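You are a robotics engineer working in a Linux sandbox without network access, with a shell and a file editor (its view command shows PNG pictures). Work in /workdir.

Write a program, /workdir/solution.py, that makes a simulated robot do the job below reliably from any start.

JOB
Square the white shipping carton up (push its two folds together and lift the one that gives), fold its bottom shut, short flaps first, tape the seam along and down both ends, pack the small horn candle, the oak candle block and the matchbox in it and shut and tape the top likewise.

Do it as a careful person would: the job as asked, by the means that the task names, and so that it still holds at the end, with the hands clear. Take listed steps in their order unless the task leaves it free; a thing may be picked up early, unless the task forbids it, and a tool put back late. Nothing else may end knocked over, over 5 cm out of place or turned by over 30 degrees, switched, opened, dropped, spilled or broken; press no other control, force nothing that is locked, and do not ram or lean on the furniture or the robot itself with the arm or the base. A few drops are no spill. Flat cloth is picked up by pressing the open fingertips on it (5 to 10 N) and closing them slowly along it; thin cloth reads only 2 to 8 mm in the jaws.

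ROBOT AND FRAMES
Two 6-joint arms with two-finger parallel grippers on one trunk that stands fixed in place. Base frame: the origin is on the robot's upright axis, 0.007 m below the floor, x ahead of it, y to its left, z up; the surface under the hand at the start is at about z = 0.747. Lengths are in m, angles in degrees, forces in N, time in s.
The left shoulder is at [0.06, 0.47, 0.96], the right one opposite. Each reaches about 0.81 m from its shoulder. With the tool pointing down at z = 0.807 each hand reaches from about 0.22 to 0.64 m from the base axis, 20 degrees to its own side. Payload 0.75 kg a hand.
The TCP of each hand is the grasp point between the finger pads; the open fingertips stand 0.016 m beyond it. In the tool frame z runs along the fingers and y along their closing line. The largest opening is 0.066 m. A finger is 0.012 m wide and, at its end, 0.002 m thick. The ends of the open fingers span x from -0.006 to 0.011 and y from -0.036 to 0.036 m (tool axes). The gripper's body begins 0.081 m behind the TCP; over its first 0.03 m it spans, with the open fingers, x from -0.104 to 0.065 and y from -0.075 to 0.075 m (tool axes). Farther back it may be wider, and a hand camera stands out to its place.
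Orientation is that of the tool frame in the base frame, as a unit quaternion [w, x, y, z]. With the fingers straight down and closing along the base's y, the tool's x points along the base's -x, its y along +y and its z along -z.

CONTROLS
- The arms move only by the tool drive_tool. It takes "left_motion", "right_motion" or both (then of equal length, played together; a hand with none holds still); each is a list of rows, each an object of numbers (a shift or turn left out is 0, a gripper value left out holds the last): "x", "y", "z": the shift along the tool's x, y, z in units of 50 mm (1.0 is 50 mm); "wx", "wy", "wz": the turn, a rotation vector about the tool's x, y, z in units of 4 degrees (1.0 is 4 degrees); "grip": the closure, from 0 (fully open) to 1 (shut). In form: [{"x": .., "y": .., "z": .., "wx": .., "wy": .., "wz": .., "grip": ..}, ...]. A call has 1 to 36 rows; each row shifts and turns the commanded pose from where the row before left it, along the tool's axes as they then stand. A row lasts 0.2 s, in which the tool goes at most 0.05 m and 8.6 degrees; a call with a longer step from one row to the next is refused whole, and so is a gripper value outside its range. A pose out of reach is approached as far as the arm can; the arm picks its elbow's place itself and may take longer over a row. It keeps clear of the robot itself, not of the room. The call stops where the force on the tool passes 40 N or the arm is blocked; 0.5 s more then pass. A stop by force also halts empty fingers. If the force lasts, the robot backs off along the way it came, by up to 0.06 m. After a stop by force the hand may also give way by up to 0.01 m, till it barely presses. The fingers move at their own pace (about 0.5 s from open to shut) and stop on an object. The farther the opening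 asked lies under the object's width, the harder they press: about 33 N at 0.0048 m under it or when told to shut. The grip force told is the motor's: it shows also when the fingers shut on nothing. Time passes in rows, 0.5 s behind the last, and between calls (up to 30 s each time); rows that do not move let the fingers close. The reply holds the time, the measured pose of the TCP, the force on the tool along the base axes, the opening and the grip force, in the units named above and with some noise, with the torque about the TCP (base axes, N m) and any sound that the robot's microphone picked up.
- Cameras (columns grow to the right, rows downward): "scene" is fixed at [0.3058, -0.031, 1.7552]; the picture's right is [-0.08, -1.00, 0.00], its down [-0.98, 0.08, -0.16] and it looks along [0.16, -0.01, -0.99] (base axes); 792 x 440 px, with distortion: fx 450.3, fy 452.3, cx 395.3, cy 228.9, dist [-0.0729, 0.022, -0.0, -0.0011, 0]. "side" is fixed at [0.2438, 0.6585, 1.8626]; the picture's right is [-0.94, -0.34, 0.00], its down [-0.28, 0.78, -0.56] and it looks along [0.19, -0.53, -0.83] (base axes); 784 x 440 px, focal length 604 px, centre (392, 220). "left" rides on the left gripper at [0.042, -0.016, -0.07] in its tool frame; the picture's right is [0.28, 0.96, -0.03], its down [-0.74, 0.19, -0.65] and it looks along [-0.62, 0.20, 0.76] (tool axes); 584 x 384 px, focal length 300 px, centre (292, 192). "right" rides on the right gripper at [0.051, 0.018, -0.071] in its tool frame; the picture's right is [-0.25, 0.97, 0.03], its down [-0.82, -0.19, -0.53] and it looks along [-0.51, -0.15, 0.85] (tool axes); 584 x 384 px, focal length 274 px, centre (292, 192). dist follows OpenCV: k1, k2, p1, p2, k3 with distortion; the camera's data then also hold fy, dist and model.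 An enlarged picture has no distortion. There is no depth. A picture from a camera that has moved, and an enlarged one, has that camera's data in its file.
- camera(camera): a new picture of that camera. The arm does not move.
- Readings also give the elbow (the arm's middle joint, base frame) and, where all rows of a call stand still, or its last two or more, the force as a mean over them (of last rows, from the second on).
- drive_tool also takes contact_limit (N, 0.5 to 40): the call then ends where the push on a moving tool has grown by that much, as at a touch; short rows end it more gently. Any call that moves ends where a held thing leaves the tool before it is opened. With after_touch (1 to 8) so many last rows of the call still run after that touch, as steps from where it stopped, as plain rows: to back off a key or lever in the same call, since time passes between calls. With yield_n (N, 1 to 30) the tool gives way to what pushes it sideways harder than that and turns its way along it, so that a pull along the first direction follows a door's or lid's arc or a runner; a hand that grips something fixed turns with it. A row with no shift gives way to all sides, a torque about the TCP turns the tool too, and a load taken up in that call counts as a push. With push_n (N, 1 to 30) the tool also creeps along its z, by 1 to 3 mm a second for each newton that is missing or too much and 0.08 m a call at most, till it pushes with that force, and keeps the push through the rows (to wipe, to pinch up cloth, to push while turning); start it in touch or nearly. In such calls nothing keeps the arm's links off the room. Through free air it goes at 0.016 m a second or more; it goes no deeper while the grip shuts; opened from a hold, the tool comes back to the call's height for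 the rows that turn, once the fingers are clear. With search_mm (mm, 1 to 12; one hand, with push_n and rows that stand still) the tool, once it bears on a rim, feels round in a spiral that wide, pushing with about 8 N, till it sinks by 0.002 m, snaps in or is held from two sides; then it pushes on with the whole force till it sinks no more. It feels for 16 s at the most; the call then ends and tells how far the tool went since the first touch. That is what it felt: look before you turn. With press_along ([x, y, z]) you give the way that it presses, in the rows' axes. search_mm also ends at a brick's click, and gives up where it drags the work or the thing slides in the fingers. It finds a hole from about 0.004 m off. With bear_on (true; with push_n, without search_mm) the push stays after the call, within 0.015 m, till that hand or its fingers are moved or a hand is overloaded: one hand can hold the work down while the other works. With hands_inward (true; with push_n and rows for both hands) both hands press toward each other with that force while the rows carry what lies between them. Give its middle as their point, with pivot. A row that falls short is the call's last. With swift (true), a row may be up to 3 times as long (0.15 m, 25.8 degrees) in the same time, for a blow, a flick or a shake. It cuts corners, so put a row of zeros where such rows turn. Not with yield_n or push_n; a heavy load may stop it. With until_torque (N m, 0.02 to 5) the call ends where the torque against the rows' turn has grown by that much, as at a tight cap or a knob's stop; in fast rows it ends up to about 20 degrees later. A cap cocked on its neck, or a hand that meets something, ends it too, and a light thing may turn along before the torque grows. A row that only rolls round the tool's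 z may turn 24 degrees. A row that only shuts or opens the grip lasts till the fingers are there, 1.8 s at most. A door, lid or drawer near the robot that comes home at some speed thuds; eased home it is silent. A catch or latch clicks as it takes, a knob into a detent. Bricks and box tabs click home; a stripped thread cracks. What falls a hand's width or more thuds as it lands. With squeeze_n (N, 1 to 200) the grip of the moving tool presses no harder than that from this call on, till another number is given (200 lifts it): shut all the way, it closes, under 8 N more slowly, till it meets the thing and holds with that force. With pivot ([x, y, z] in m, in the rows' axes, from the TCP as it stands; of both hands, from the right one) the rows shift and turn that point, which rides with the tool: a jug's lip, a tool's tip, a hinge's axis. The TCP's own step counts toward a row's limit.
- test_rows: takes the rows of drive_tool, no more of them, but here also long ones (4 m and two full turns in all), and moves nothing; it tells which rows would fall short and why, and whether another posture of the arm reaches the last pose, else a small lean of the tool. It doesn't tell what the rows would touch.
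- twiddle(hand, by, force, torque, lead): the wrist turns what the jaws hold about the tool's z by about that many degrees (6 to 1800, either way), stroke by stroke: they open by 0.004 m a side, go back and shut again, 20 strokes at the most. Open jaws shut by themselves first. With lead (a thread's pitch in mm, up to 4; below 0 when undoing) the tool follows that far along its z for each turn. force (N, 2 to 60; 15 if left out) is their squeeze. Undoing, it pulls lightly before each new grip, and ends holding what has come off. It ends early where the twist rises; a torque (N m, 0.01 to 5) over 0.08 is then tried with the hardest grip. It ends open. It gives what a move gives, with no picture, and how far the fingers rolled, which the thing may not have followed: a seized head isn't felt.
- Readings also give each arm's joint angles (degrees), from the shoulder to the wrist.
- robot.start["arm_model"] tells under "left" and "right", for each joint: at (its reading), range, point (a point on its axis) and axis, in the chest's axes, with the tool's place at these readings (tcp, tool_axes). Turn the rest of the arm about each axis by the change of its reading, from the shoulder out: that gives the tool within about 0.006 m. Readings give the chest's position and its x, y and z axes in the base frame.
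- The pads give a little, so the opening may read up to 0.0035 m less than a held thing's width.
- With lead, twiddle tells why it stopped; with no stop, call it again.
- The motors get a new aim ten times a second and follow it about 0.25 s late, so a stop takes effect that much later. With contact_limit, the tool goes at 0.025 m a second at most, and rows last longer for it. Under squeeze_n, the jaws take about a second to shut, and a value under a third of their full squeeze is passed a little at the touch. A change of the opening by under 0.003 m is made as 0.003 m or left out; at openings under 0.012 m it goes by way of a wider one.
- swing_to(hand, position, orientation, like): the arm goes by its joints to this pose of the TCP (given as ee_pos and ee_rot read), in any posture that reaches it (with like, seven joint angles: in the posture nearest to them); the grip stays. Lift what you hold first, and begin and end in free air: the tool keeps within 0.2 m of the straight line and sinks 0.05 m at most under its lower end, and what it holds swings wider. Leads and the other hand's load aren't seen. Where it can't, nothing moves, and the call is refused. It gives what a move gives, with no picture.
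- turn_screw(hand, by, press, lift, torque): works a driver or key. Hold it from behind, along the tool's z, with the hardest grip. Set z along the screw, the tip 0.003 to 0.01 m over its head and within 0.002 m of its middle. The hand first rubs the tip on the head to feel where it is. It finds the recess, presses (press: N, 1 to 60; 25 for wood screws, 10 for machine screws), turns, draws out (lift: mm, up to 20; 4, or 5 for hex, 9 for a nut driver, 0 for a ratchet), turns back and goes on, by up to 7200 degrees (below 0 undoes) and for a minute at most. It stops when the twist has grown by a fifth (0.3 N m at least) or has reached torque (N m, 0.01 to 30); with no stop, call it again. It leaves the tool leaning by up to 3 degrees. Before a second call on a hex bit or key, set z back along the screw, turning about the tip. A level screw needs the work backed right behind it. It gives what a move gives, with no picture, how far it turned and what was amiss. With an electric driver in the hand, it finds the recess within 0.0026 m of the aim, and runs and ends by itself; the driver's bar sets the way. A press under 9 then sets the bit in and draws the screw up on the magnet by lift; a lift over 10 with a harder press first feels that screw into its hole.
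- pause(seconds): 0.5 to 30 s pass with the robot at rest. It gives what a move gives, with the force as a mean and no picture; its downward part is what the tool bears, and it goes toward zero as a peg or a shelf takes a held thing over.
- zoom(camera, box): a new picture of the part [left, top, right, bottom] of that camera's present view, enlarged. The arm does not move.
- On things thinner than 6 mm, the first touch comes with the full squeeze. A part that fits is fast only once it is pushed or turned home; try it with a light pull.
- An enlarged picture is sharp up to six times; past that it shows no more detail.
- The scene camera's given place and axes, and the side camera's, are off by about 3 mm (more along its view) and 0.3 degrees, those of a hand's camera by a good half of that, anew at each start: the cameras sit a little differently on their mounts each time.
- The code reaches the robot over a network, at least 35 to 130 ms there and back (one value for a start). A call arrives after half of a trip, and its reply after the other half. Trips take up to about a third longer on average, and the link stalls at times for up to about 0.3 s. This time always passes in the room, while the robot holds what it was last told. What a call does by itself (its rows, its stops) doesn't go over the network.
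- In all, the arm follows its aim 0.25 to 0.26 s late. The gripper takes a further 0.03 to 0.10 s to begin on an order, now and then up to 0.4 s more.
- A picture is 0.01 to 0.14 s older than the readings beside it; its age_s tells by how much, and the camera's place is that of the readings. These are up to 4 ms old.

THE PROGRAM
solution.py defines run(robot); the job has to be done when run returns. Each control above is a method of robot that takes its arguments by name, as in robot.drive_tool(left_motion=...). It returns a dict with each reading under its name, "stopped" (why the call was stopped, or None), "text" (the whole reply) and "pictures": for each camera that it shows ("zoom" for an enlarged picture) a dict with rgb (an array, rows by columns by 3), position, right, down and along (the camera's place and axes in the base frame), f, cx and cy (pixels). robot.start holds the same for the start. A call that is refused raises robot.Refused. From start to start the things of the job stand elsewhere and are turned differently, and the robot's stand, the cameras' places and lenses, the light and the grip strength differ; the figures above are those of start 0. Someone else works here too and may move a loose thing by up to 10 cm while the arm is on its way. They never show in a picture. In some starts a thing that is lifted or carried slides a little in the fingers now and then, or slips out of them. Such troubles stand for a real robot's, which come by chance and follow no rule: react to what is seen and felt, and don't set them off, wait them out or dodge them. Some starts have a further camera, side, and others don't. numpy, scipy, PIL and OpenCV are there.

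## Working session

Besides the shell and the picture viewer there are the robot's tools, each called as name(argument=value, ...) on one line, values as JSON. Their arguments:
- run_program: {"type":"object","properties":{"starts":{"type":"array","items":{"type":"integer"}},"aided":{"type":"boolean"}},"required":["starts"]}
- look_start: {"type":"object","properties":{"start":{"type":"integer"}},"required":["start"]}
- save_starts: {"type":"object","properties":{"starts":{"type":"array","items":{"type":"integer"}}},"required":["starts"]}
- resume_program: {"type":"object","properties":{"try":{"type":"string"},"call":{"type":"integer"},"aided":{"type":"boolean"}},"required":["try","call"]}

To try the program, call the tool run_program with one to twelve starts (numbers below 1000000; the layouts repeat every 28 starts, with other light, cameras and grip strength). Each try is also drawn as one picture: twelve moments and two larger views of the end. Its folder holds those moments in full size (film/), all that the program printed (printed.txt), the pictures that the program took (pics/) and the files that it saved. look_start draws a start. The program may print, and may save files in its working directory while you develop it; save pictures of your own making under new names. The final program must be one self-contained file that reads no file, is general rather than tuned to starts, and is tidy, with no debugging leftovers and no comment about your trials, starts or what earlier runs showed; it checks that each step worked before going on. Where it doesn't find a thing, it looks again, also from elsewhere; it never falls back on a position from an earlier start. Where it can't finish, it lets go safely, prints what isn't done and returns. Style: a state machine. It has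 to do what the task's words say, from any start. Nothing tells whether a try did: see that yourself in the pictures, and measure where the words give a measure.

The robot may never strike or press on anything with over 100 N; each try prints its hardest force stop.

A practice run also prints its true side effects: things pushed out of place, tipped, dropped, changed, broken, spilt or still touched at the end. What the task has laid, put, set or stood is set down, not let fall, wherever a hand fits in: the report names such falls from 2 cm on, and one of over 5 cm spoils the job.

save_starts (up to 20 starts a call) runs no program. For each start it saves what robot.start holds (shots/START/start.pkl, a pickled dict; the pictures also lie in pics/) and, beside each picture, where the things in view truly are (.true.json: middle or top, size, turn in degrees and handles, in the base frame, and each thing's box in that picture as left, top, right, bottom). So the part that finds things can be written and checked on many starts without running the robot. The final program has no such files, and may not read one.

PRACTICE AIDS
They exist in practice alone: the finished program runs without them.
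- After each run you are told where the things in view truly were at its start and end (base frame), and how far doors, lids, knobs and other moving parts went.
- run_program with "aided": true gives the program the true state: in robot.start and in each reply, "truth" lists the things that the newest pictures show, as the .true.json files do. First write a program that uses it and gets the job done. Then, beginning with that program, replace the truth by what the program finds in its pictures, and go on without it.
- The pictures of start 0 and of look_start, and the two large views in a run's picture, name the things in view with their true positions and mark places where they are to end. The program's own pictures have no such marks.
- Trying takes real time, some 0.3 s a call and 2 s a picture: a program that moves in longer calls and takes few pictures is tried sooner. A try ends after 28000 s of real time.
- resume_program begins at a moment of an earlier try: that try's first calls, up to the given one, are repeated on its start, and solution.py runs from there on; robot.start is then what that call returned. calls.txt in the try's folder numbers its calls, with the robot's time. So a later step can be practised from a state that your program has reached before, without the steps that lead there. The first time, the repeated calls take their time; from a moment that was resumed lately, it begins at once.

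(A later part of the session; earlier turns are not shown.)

```bash
cd /workdir && wc -l src/* && cat src/60_job.py
```

```text
  116 src/00_head.py
  208 src/10_motion.py
  156 src/20_carton.py
  152 src/25_things.py
  328 src/30_vision.py
  234 src/40_body.py
  151 src/50_watch.py
  173 src/55_hands.py
  513 src/60_job.py
 2031 total


# ---------------------------------------------------------------- the job

# Where the carton is worked on (x, y and yaws, the best first): with its ends, or its sides, toward the hands.
UPRIGHT = [(x, y, yaw) for yaw in (-85, -70, -55) for y in (-0.085, -0.1) for x in (0.375, 0.39, 0.405)]
CROSSWISE = [(x, y, -90) for y in (-0.045, -0.03, -0.06) for x in (0.385, 0.37, 0.4, 0.415)]
LENGTHWISE = [(x, y, -18) for x in (0.4, 0.415, 0.43) for y in (-0.09, -0.075, -0.105)]
OPENING_OPTIONS = [(0, -0.015, 0.015)]   # how far from the middle of the folds
STANDING_OPTIONS = [(25, 30, 35, 40), (0, 12, -12, -24)]   # how steeply and how far askew the hand comes
# Where each thing goes in the carton (to the right, away from the robot), and how the hand rolls to get there.
BERTHS = {Horn: (-0.008, -0.04, -20), Block: (-0.015, 0.036, 20), Matchbox: (0.06, 0.038, 20)}


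class Job(Hands):
    """The states. Each does one step, looks whether it worked, and gives the next state."""

    def __init__(self, robot):
        super().__init__(robot)
        self.packed, self.taped = [], []
        self.attempts = Counter()

    def attempt(self, state):
        """Under this name the attempts at a state are counted."""
        return state.__name__, len(self.taped), len(self.packed)

    def judge(self):
        """The state that the carton, as it was last seen, calls for."""
        carton = self.carton
        if abs(carton.R[2, 2]) < 0.9:
            return self.align if carton.corner < 15 or self.standing_merit(carton) < -3 else self.stand_up
        if carton.upper in self.taped:
            return self.turn_over if carton.upper == BOTTOM else self.finish
        if not self.taped and abs(carton.corner - 90) > 6:
            return self.square
        if self.taped and len(self.packed) < len(GOODS):
            return self.flare
        if self.upper_folds(LONG).min() > 40:
            return self.tape
        return self.fold_long if self.upper_folds(SHORT).min() > 80 else self.fold_short

    # -- making room

    def take_stock(self):
        for arm in self.arms:
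            self.anchor(arm)
        self.look_round()
        for kind in (Gun,) + GOODS[::-1]:
            self.find(kind)
        self.ground.add(self.things.values())
        return self.clear

    def clear(self):
        """Moves the goods that lie in the way, or awkwardly, to a plain place in front of the left arm."""
        for kind in GOODS:
            thing = self.things[kind]
            handy = self.choose(lambda *o: self.grasp_run(self.left, thing, *o), (kind.turns, GRASP_LEANS[:1]), kind)[0]
            if handy < 2 or (thing.balls[:, 1] - thing.balls[:, 3]).min() < 0.16 or box_gap(thing.balls, self.carton.boxes) < 0.07:
                self.park(kind)
                return self.clear
        return self.align

    def park(self, kind):
        """One move toward that: the left hand takes it there, the right hands it over, or it is pushed round."""
        thing = self.things[kind]
        askews = sorted({0, *kind.play, *-vec(*kind.play)}, key=abs)
        turns = [turned + half + askew for askew in askews for half in (0, 180) for turned in kind.turns]
        options = turns, (25, 10, 40, 54), (0, 8, -8, 14, -14)
        for arm in self.arms:
            if self.choose(lambda *option: self.grasp_run(arm, thing, *option), options, kind)[0] > 0:
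                self.pick(arm, kind, *options)
                return self.put(arm, self.parking_place(arm, kind))

        grasps = [thing.grasp(*option) for option in itertools.product(*options)]
        wrists = np.array([backed(way, HAND_LENGTH).p - thing.box.centre for way in grasps]) @ thing.R

        def cost(box):
            """How far an arm has to stretch to take it."""
            return 3 * cdist(box.centre + wrists @ box.R.T, [arm.shoulder for arm in self.arms]).min()

        for other in GOODS[:GOODS.index(kind)]:
            if norm(self.things[other].centre - thing.centre) < 0.2:
                return self.park(other)
        stances = list(itertools.product((25, 40, 54), (0, 25, -25)))
        self.find(kind, self.shove(lambda: self.things[kind].box, cost, stances, kind).centre)

    def parking_place(self, arm, kind):
        if arm is self.left:
            region, best, leans = self.ground.plain & (PLAN[..., 0] > 0.4) & (PLAN[..., 1] > 0.25), vec(0.47, 0.55, 0), [25]
        else:
            region, best, leans = self.ground.room > 0.05, vec(0.42, 0, 0), [25, 40]
        spots = PLAN[::7, ::7][region[::7, ::7]]
        apart = cdist(spots, level(self.clutter(kind)[:, :3])).min(axis=1)
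        spots = spots[np.argsort(np.linalg.norm(spots - best, axis=1) - 10 * np.minimum(apart, 0.11))]
        for spot, yaw in itertools.product(spots[:150], (0, 25, -25, 50, -50, 180, 155, 205, 90, 65, 115, 270, 245, 295)):
            thing = kind(spot + Z * (self.table + 0.002), turn(Z, yaw), arm.grip.size)
            if self.merit(self.laying_run(arm, thing), kind) > 3 and self.choose(
                    lambda *option: self.grasp_run(self.left, thing, *option), (kind.turns, leans), kind)[0] > 4:
                return thing
        raise Trouble('there is no free place for the %s' % kind.name)

    def align(self):
        """Pushes the flat carton to where both hands can open it and stand it up."""
        opening = self.choose(lambda *option: self.opening_runs(self.carton, *option), OPENING_OPTIONS)[0]
        if min(opening, self.standing_merit(self.carton.opened(22).resting(self.table))) > -1:
            return self.open_up

        def box():
            return Box(self.carton.centre, turn(Z, bearing(self.carton.R[:, 0])),
                       vec((LENGTH + WIDTH) / 2, HALF_WALL + FLAP, FLAT_HEIGHT))

        def cost(pose):
            return (np.hypot(norm(level(pose.centre - vec(0.465, -0.12, 0))), 0.003 * wrap(bearing(pose.R[:, 0]) + 90))
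                    + 4 * max(0, 0.05 - box_gap(self.clutter(), [pose])))

        pose = self.shove(box, cost, ((0, 0), (12, 0), (15, 130)))
        self.see_flat(Carton.lying(pose.centre, bearing(pose.R[:, 0]), self.carton.corner))
        return self.align

    def spot(self, carton, places):
        """The carton at the first of these places where it has room."""
        def room(placed_carton):
            feet = strokes_round(placed_carton.corners(), [2] * 4).reshape(-1, 3)
            return min(0.015, self.ground.margin(feet).min(), box_gap(self.clutter(), placed_carton.boxes) - 0.01)

        return max((carton.stood(*place) for place in places), key=room)

    # -- squaring up

    def opening_runs(self, flat, aside):
        """The left hand stops the lower fold, the right pushes the other against it and lifts it."""
        u = unit(level(flat.R[:, 0]))
        stop = level(flat.corners()[0]) + Z * (self.table + 0.002) + cross(Z, u) * aside
        hinge = stop + u * LENGTH
        lean = (24, 27, 31, 35)[self.attempts[self.attempt(self.open_up)] % 4]

        def left(out=0.0, up=0.0, push=0):
            return placed(stop - u * out + Z * up, leaning(u, lean), 0.05, u * push, TOE)

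        def right(angle, out=0.0, up=0.0, push=0):
            fold = hinge + u * (WIDTH * cos(angle) + 0.0015) + Z * max(0, WIDTH * sin(angle) - 0.005)
            return placed(fold + u * out + Z * up, leaning(-u, np.clip(angle + 1, 10, 25)), 0.05, -u * push, TOE)

        start = flat.corner
        pairs = [(left(0.012, 0.08), right(start, 0.012, 0.08)), (left(0.009, 0.006), right(start, 0.009, 0.006))]
        for angle, push in ((0, 0), (0, 6), (3.5, 12), (5, 16), (6.5, 17), (9.5, 16), (14, 11), (20, 8), (35, 5), (50, 4),
                            (70, 3), (55, 0), (40, 0), (28, 0), (18, 0)):
            push = min(push, 100 / max(start, 1))
            pairs.append((left(push=push), right(max(angle, start), push=push)))
        pairs += [(left(0.012), right(18, 0.012)), (left(0.012, 0.09), right(18, 0.012, 0.08))]
        return dict(zip(self.arms, map(list, zip(*pairs))))

    def open_up(self):
        runs = self.approach(lambda *option: self.opening_runs(self.carton, *option), *OPENING_OPTIONS)
        self.descend(part(runs, 0, 4), 0.015)
        self.move(part(runs, 4, 9), 0.006)
        self.move(part(runs, 9, 11), 0.03)
        if norm(self.left.point(TOE) - self.right.point(TOE)) < LENGTH + WIDTH - 0.006:
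            self.move(part(runs, 11, 13), 0.06)
            self.wait(20)
            self.move(part(runs, 13), 0.06)
        else:
            self.move({arm: [way._replace(force=ZERO) for way in run[9::-1]] for arm, run in runs.items()}, 0.05)
        self.see_carton(self.carton.opened(26), self.carton.opened(14), self.carton)
        return self.judge()

    def standing_merit(self, carton):
        return self.choose(lambda *option: self.standing_run(carton, *option), STANDING_OPTIONS)[0]

    def standing_run(self, carton, slope, skew):
        """The right hand takes the upper long bottom flap between its jaws, tips the carton up and lets it hang."""
        away = -unit(level(carton.R[:, 2]))
        u = cross(away, Z)
        far_edge = level(carton.centre + away * (HALF_WALL + FLAP)) + Z * self.table

        def hold(pose, bend, steep, opening):
            flap = pose.flap(2, BOTTOM)
            R = frame(-flap.along(-steep), x=pose.R[:, 0]) @ turn(Y, -skew)
            return placed(flap.point(0.04, -bend) + flap.crease * ((pose.centre - flap.hinge) @ flap.crease), R, opening, at=PAD)

        bend = -carton.flap(2, BOTTOM).angle
        gap = slope - bend
        run = [hold(carton.moved(turn(u, -gap * t), far_edge), bend + gap * t, slope - gap * t,
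                    min(OPEN, 0.016 + 0.075 * abs(sin(gap * (1 - 2 * t))))) for t in np.linspace(0, 0.5, 4)]
        ahead = backed(run[0], 0, -away * 0.05)
        goal = self.standing_place(carton)
        lifted, over = backed(run[-1], 0, Z * 0.06 + away * 0.02), hold(goal, 0, 0, 0)
        return {self.right: [backed(ahead, 0, Z * 0.05), ahead] + run
                + [backed(blend(lifted, over, t), 0, Z * min(0.035, t / 10)) for t in np.linspace(0, 1, 6)]
                + [backed(hold(goal, 10, 10, 0), 0, -Y * 0.04)]}

    def standing_place(self, carton):
        return self.spot(Carton(ZERO, frame(Z, x=-Y), carton.corner, carton.folds).resting(self.table), UPRIGHT)

    def stand_up(self):
        arm = self.right
        runs = self.approach(lambda *option: self.standing_run(self.carton, *option), *STANDING_OPTIONS)
        self.descend(part(runs, 0, 6), 0.05)
        self.pinch(arm)
        self.move(part(runs, 6, -1), 0.08)
        self.carton = hanging = self.standing_place(self.carton).moved(np.eye(3), ZERO, Z * 0.035)
        arm.busy, flap = True, hanging.flap(2)
        guesses = [hanging.moved(turn(flap.crease, bend), flap.hinge).folded([2], -bend).opened(hanging.corner + wider)
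                   for bend in (3, 13) for wider in (-4, 8)]
        seen = self.recognise(self.look_at(hanging.centre, 0.36, 30), guesses, aloft=True).shape
        goal = self.standing_place(seen)
        Q = goal.R @ seen.R.T

        def plumb(nearer):
            down = arm.way._replace(p=goal.centre - Y * nearer + Q @ (arm.way.p - seen.centre), R=Q @ arm.way.R)
            return {arm: [backed(down, 0, Z * 0.02), down]}

        nearer, = self.choose(plumb, [np.arange(0, 0.08, 0.015)])[1]
        self.move(plumb(nearer), 0.03)
        arm.busy = False
        self.leave(0.03, arm)
        self.see_carton(goal.moved(np.eye(3), ZERO, -Y * nearer))
        return self.judge()

    def pinch(self, *arms):
        self.jaws(0, *arms, squeeze_n=200)
        if not all(0.001 < arm.width < 0.007 for arm in arms):
            raise Trouble('the flap is not in the jaws')

    def square(self):
        """Each hand pinches a short flap, and both swing the walls well past square and back."""
        goal = self.spot(self.carton.opened(90), CROSSWISE)

        def build(lean):
            start = np.r_[self.carton.centre[:2], bearing(self.carton.R[:, 0]), self.carton.corner, 0, lean]
            aloft = vec(0.31, -0.09, -90, 158, 0.05, 0)
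            end = np.r_[goal.centre[:2], bearing(goal.R[:, 0]), 90, 0, 0]

            def ways(pose, higher=0.0, steeper=0, opening=0.0):
                x, y, yaw, corner, up, tilt = pose
                carton = self.carton.stood(x, y, yaw).opened(corner)
                return [placed(carton.flap(2 - arm.sign).point(0.052, 0) + Z * (up + higher),
                               leaning(heading(yaw + corner), tilt + steeper), opening, at=PAD) for arm in self.arms]

            pairs = [ways(start, 0.07, 12, 0.028), ways(start, 0.046, 8, 0.028), ways(start, 0, 0, 0.028)]
            pairs += [ways(start + (aloft - start) * t, 0.05 * t * (1 - t)) for t in np.linspace(0, 1, 7)]
            pairs += [ways(aloft + (end - aloft) * t, 0.02 * t) for t in (0.33, 0.67, 1)] + [ways(end)]
            return dict(zip(self.arms, map(list, zip(*pairs))))

        runs = self.approach(build, (0, 4, 8, 12))
        self.descend(part(runs, 0, 3))
        self.pinch(*self.arms)
        self.move(part(runs, 3, -4))
        self.wait(4)
        self.move(part(runs, -4), 0.08)
        self.leave(0.05, *self.arms)
        self.see_carton(goal.opened(88))
        return self.judge()

    def leave(self, opening, *arms):
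        """Opens the jaws and draws them off the flaps."""
        self.jaws(opening, *arms)
        ways = {}
        for arm in arms:
            way = backed(arm.way, 0.055)
            sideways = cross(way.p - arm.shoulder, Z)
            ways[arm] = max((swung(way, way.p, sideways, lean) for lean in (0, 5, 10, 15)),
                            key=lambda option: min(arm.plan([option])[0], 3))
        self.move(ways, 0.1)

    # -- moving the standing carton

    def bring(self, station):
        """Takes the carton by a long flap and swings it round to its place."""
        goal = self.spot(self.carton, station)
        if np.abs(goal.corners() - self.carton.corners()).max() < 0.016:
            return

        def build(arm, side, end, lean):
            flap = self.carton.facing(-(X + Y) * side, LONG)
            R = frame(-flap.along(np.clip(flap.angle, -25, 25)), x=flap.crease * end) @ turn(Y, -lean)
            way = placed(flap.point(0.052), R, 0.03 + 0.0006 * max(0, flap.angle - 25), at=PAD)
            turned, step = wrap(bearing(goal.R[:, 0]) - bearing(self.carton.R[:, 0])), level(goal.centre - self.carton.centre)
            return {arm: [backed(way, 0.08), backed(way, 0.05), way]
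                    + [swung(way._replace(opening=0), self.carton.centre, Z, turned * t, step * t + Z * 0.004 * (t < 1))
                       for t in np.linspace(0, 1, 7)]}

        runs = self.approach(build, self.arms[::-1], (1, -1), (1, -1), (0, 12, -12, 24))
        self.descend(part(runs, 0, 3))
        self.pinch(*runs)
        self.move(part(runs, 3))
        self.leave(0.03, *runs)
        self.see_carton(goal)

    # -- flaps

    def upper_folds(self, walls):
        return self.carton.folds[self.carton.upper, list(walls)]

    def fold_short(self):
        """Pushes both short flaps far in and holds them there, so that they spring back to level."""
        self.bring(CROSSWISE)

        def run(arm):
            flap = self.carton.facing(-Y * arm.sign, SHORT)
            away = flap.crease * np.sign(flap.crease[0])

            def way(angle, push=0, up=0.0):
                lean, radius = np.interp(angle, (-20, 60, 90), (50, 22, 8)), np.interp(angle, (30, 90), (0.055, 0.035))
                R = frame(-Z * cos(lean) - flap.out * sin(lean) + away * sin(np.interp(angle, (60, 90), (0, 8))), x=-away)
                normal = flap.normal(angle)
                return placed(flap.point(radius, angle) + normal * 0.004 + Z * up, R, 0, -normal * push)

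            return ([way(min(flap.angle, 70) - 18, up=0.04), way(min(flap.angle, 85) - 15), way(flap.angle)]
                    + [way(angle, np.interp(angle, (30, 90), (4, 7))) for angle in np.linspace(flap.angle + 10, 145, 8)]
                    + [way(120), way(100), way(70), way(70, up=0.09)])

        runs = self.approach(lambda: {arm: run(arm) for arm in self.arms})
        self.descend(part(runs, 0, -4), 0.05)
        self.wait(20)
        self.move(part(runs, -4), 0.07)
        self.see_carton(self.carton.folded(SHORT, 88))
        return self.judge()

    def fold_long(self):
        """Folds both long flaps shut and holds them, so that they spring back only part of the way."""
        self.bring(LENGTHWISE)

        def run(arm):
            flap = self.carton.facing(-Y * arm.sign, LONG)

            def way(angle, push=0, out=0.0, up=0.0):
                normal = flap.normal(angle)
                return placed(flap.point(0.06, angle) + normal * 0.003 + flap.out * out + Z * up,
                              leaning(-flap.out, np.interp(angle, (-20, 10), (70, 55))), 0.06, -normal * push, HEEL)

            return ([way(flap.angle, 0, 0.05, 0.06), way(flap.angle, 0, 0.02, 0.005), way(flap.angle)]
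                    + [way(angle, 5) for angle in np.linspace(flap.angle + 5, 90, 8)] + [way(90, 10)]
                    + [way(70), way(50), way(30), way(30, 0, 0.06, 0.04)])

        runs = self.approach(lambda: {arm: run(arm) for arm in self.arms})
        self.descend(part(runs, 0, -4), 0.04)
        self.wait(15)
        self.move(part(runs, -4), 0.07)
        self.see_carton(self.carton.folded(LONG, 53))
        return self.judge()

    def flare(self):
        """Bends the top flaps outward, to make room for the hand."""
        for walls, station in ((LONG, None), (SHORT, CROSSWISE)):
            if self.upper_folds(walls).max() < -12:
                continue
            if station:
                self.bring(station)

            def run(arm, nearer, lean):
                flap = self.carton.facing(-Y * arm.sign, walls)
                away = flap.crease * np.sign(flap.crease[0])

                def way(angle, tilt, opening=0.0, radius=0.052):
                    return placed(flap.point(radius, angle) - away * nearer, turn(flap.crease, tilt) @ leaning(away, lean),
                                  opening, at=PAD)

                first = way(flap.angle, -12, 0.05, 0.07)
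                return ([backed(first, 0.065), backed(first, 0.035), first, way(min(flap.angle, 5), -12, 0.05)]
                        + [way(angle, angle) for angle in (-12, -30, -45, -35, -22)])

            runs = self.approach(lambda *option: {arm: run(arm, *option) for arm in self.arms},
                                 (0, 0.03, 0.06) if walls is LONG else (0, 0.025), (0, 12, 24))
            self.descend(part(runs, 0, 4))
            self.pinch(*self.arms)
            self.move(part(runs, 4, -2))
            self.wait(4)
            self.move(part(runs, -2))
            self.leave(0.025, *self.arms)
            self.see_carton(self.carton.folded(walls, -21))
            return self.flare
        self.bring(CROSSWISE)
        return self.pack

    def turn_over(self):
        """The right hand pinches a long top flap by its near edge, rolls the carton over and sets it down."""
        left, right = self.arms

        def build(pitch, x, y, yaw):
            carton = self.carton
            u = carton.lengthwise(X)
            a = cross(Z, u)
            edge = level(carton.facing(a, LONG, TOP).point(0.055)) - u * 0.088 + Z * (self.table + 0.018)
            R = leaning(u, 90 - pitch)
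            press = placed(carton.lid - u * 0.02 + a * 0.035, leaning(-a, 40), 0.06, at=HEEL)
            pressing = press._replace(force=-Z * 14)
            run = [placed(edge - u * back + Z * up, R, 0.024, u * push)
                   for back, up, push in ((0.05, 0.07, 0), (0.04, 0.012, 0), (0.028, 0, 0), (0, 0, 4))]
            middle = R.T @ (level(carton.centre) + Z * (self.table + 0.09) - edge) + TIP
            run.append(placed(edge + Z * 0.05, R, 0))
            for t in np.linspace(0.125, 1, 8):
                R = leaning(heading(bearing(u) * (1 - t) + yaw * t), 90 - pitch * (1 - t)) @ turn(Z, -180 * t)
                run.append(placed(level(carton.centre) * (1 - t) + vec(x, y, 0) * t + Z * (self.table + 0.17), R, 0, at=middle))
            u, a = heading(yaw), heading(yaw + 90)
            foot = vec(x, y, self.table) - a * 0.077 + u * 0.114
            run += [placed(foot + turn(a, tilt) @ (Z * 0.163 - u * 0.202), R, 0) for tilt in np.linspace(pitch, 0, 4)]
            return {left: [backed(press, 0, Z * 0.06), backed(press, 0, Z * 0.015), pressing, pressing], right: run}

        runs = self.approach(build, (30, 35, 40, 45), (0.44, 0.46), (-0.05, -0.08), (10, 0))
        self.descend(part(runs, 0, 4), 0.03)
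        self.pinch(right)
        self.move({left: [left.shifted(), backed(left.way, 0.06, Z * 0.03)], right: right.shifted()})
        self.retire(left)
        self.move({right: runs[right][4]}, 0.06)
        self.move({right: runs[right][5:-4]}, spin=25)
        self.move({right: runs[right][-4:]}, 0.05)
        u = right.way.R[:, 2]
        carton = self.carton
        centre = right.point() + u * 0.088 + cross(Z, u) * 0.077
        goal = carton.moved(turn(carton.R[:, 0], 180), carton.centre).stood(*centre[:2], bearing(u))
        self.jaws(0.02, right)
        self.move({right: [backed(right.way, 0.035, Z * 0.01), backed(right.way, 0.03, Z * 0.1)]}, 0.08)
        self.see_carton(goal, carton)
        return self.judge()

    # -- packing

    def packing_run(self, kind):
        grip = self.left.grip
        along, across, roll = BERTHS[kind]
        u = self.carton.lengthwise(-Y)
        lean = np.degrees(np.arccos(-grip.R[2, 2]))
        floor = level(self.carton.centre) + Z * (self.table + 0.008)
        berth = placed(floor + u * along + cross(Z, u) * across + Z * abs(sin(roll)) * grip.width / 2,
                       turn(u, roll) @ leaning(u, lean), at=grip.centre)
        aside = -u * (along + 0.03)
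        return {self.left: [backed(berth, 0, Z * 0.19 + aside), backed(berth, 0, Z * 0.08 + aside * 0.35), berth,
                            backed(berth, 0, turn(u, roll) @ Z * 0.04 - u * 0.01), backed(berth, 0, Z * 0.19 + aside)]}

    def pack(self):
        arm = self.left
        for kind in GOODS:
            if kind in self.packed:
                continue
            self.pick(arm, kind, kind.turns, GRASP_LEANS)
            self.see_carton()
            runs = self.packing_run(kind)
            self.reach(runs)
            self.descend(part(runs, 0, 3), 0.05)
            self.check_grip(arm)
            self.release(arm)
            self.packed.append(kind)
            del self.things[kind]
            self.move(part(runs, 3), 0.08)
            return self.pack
        self.see_carton()
        return self.fold_short

    # -- taping

    def tape(self):
        left, right = self.arms
        self.pick(right, Gun, (0, 5, -5, 10, -10), [Gun.lean])
        u = self.carton.lengthwise(X)
        a = cross(Z, u)

        def roller(x, z, tilt, along=0, down=0):
            gun = frame(-a, x=-Z * cos(tilt) - u * sin(tilt))
            return placed(self.carton.lid + (u * x + Z * z) / 1000, gun @ right.grip.R.T, 0, u * along - Z * down,
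                          right.grip.at(Gun.roller + Z * 29))

        def pressing(point, R, push):
            way = placed(point, R, OPEN, at=HEEL)
            return [backed(way, 0, Z * 0.08), backed(way, 0, Z * 0.035),
                    backed(way, 0, Z * 0.015)._replace(force=-Z * push * 0.6), way._replace(force=-Z * push)]

        self.reach({right: [roller(150, 40, -5), roller(145, -64, 5), roller(0, 12, -5), roller(-101, 12, -5)]})
        self.see_gun()
        runs = self.approach(lambda: {left: pressing(self.carton.lid - u * 0.04, leaning(heading(bearing(u) - 24), 42), 20)})
        self.descend(runs, 0.04)
        left.busy = True
        self.carton = self.carton.folded(range(4), 90)
        self.move({right: roller(145, -58, -6)}, 0.08)
        self.settle(right)
        for sq in (17,19,21,23,200):
            self.jaws(0,right,squeeze_n=sq)
            self.move({right: [roller(126, -58, -6), roller(126, -58, -6, -9), roller(126, -40, -6, -9)]}, 0.04)
            if 'rip' in self.reply['text']: break
        self.move({right: roller(126, -8, -6, -9)}, 0.04)
        self.jaws(0,right,squeeze_n=200)
        self.move({right: [roller(128, -6, -6), roller(126, 24, -6), roller(101, 24, -5), roller(101, 12, -5),
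                           roller(101, 12, -5, 0, 9), roller(40, 12, -5, 0, 9)]}, 0.04)
        self.move({left: left.shifted(Z * 0.04 - u * 0.03)}, 0.05)
        runs = {left: pressing(self.carton.lid + a * 0.052, leaning(-a, 55), 18)}
        self.reach(runs)
        self.move(runs, 0.06)
        self.move({right: [roller(-101, 12, -5, 0, 9), roller(-101, 19, -5)]}, 0.04)
        self.wring(right, [self.carton.lid + (u * x + Z * z) / 1000 for x, z in ((-101, 30), (-140, 30))], roller(-145, -5, -50))
        self.move({right: [roller(-132, -8, -62), roller(-126, -8, -62, 7)]}, 0.04)
        for z in (-25,-45,-58):
            self.move({right: roller(-126, z, -62, 7)}, 0.04)
        self.move({right: [roller(-140, -56, -60), roller(-165, 0, -45), roller(-160, 70, -40), roller(-100, 110, -40)]}, 0.08)
        self.move({left: [left.shifted(), left.shifted(Z * 0.06 + a * 0.06)]})
        left.busy = False
        self.put_back(right)
        self.taped.append(self.carton.upper)
        self.see_carton()
        return self.judge()

    def see_gun(self):
        pass

    def finish(self):
        for arm in self.arms:
            self.retire(arm)


def run(robot):
    job = Job(robot)
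    state = job.take_stock
    while state:
        state = state()
```

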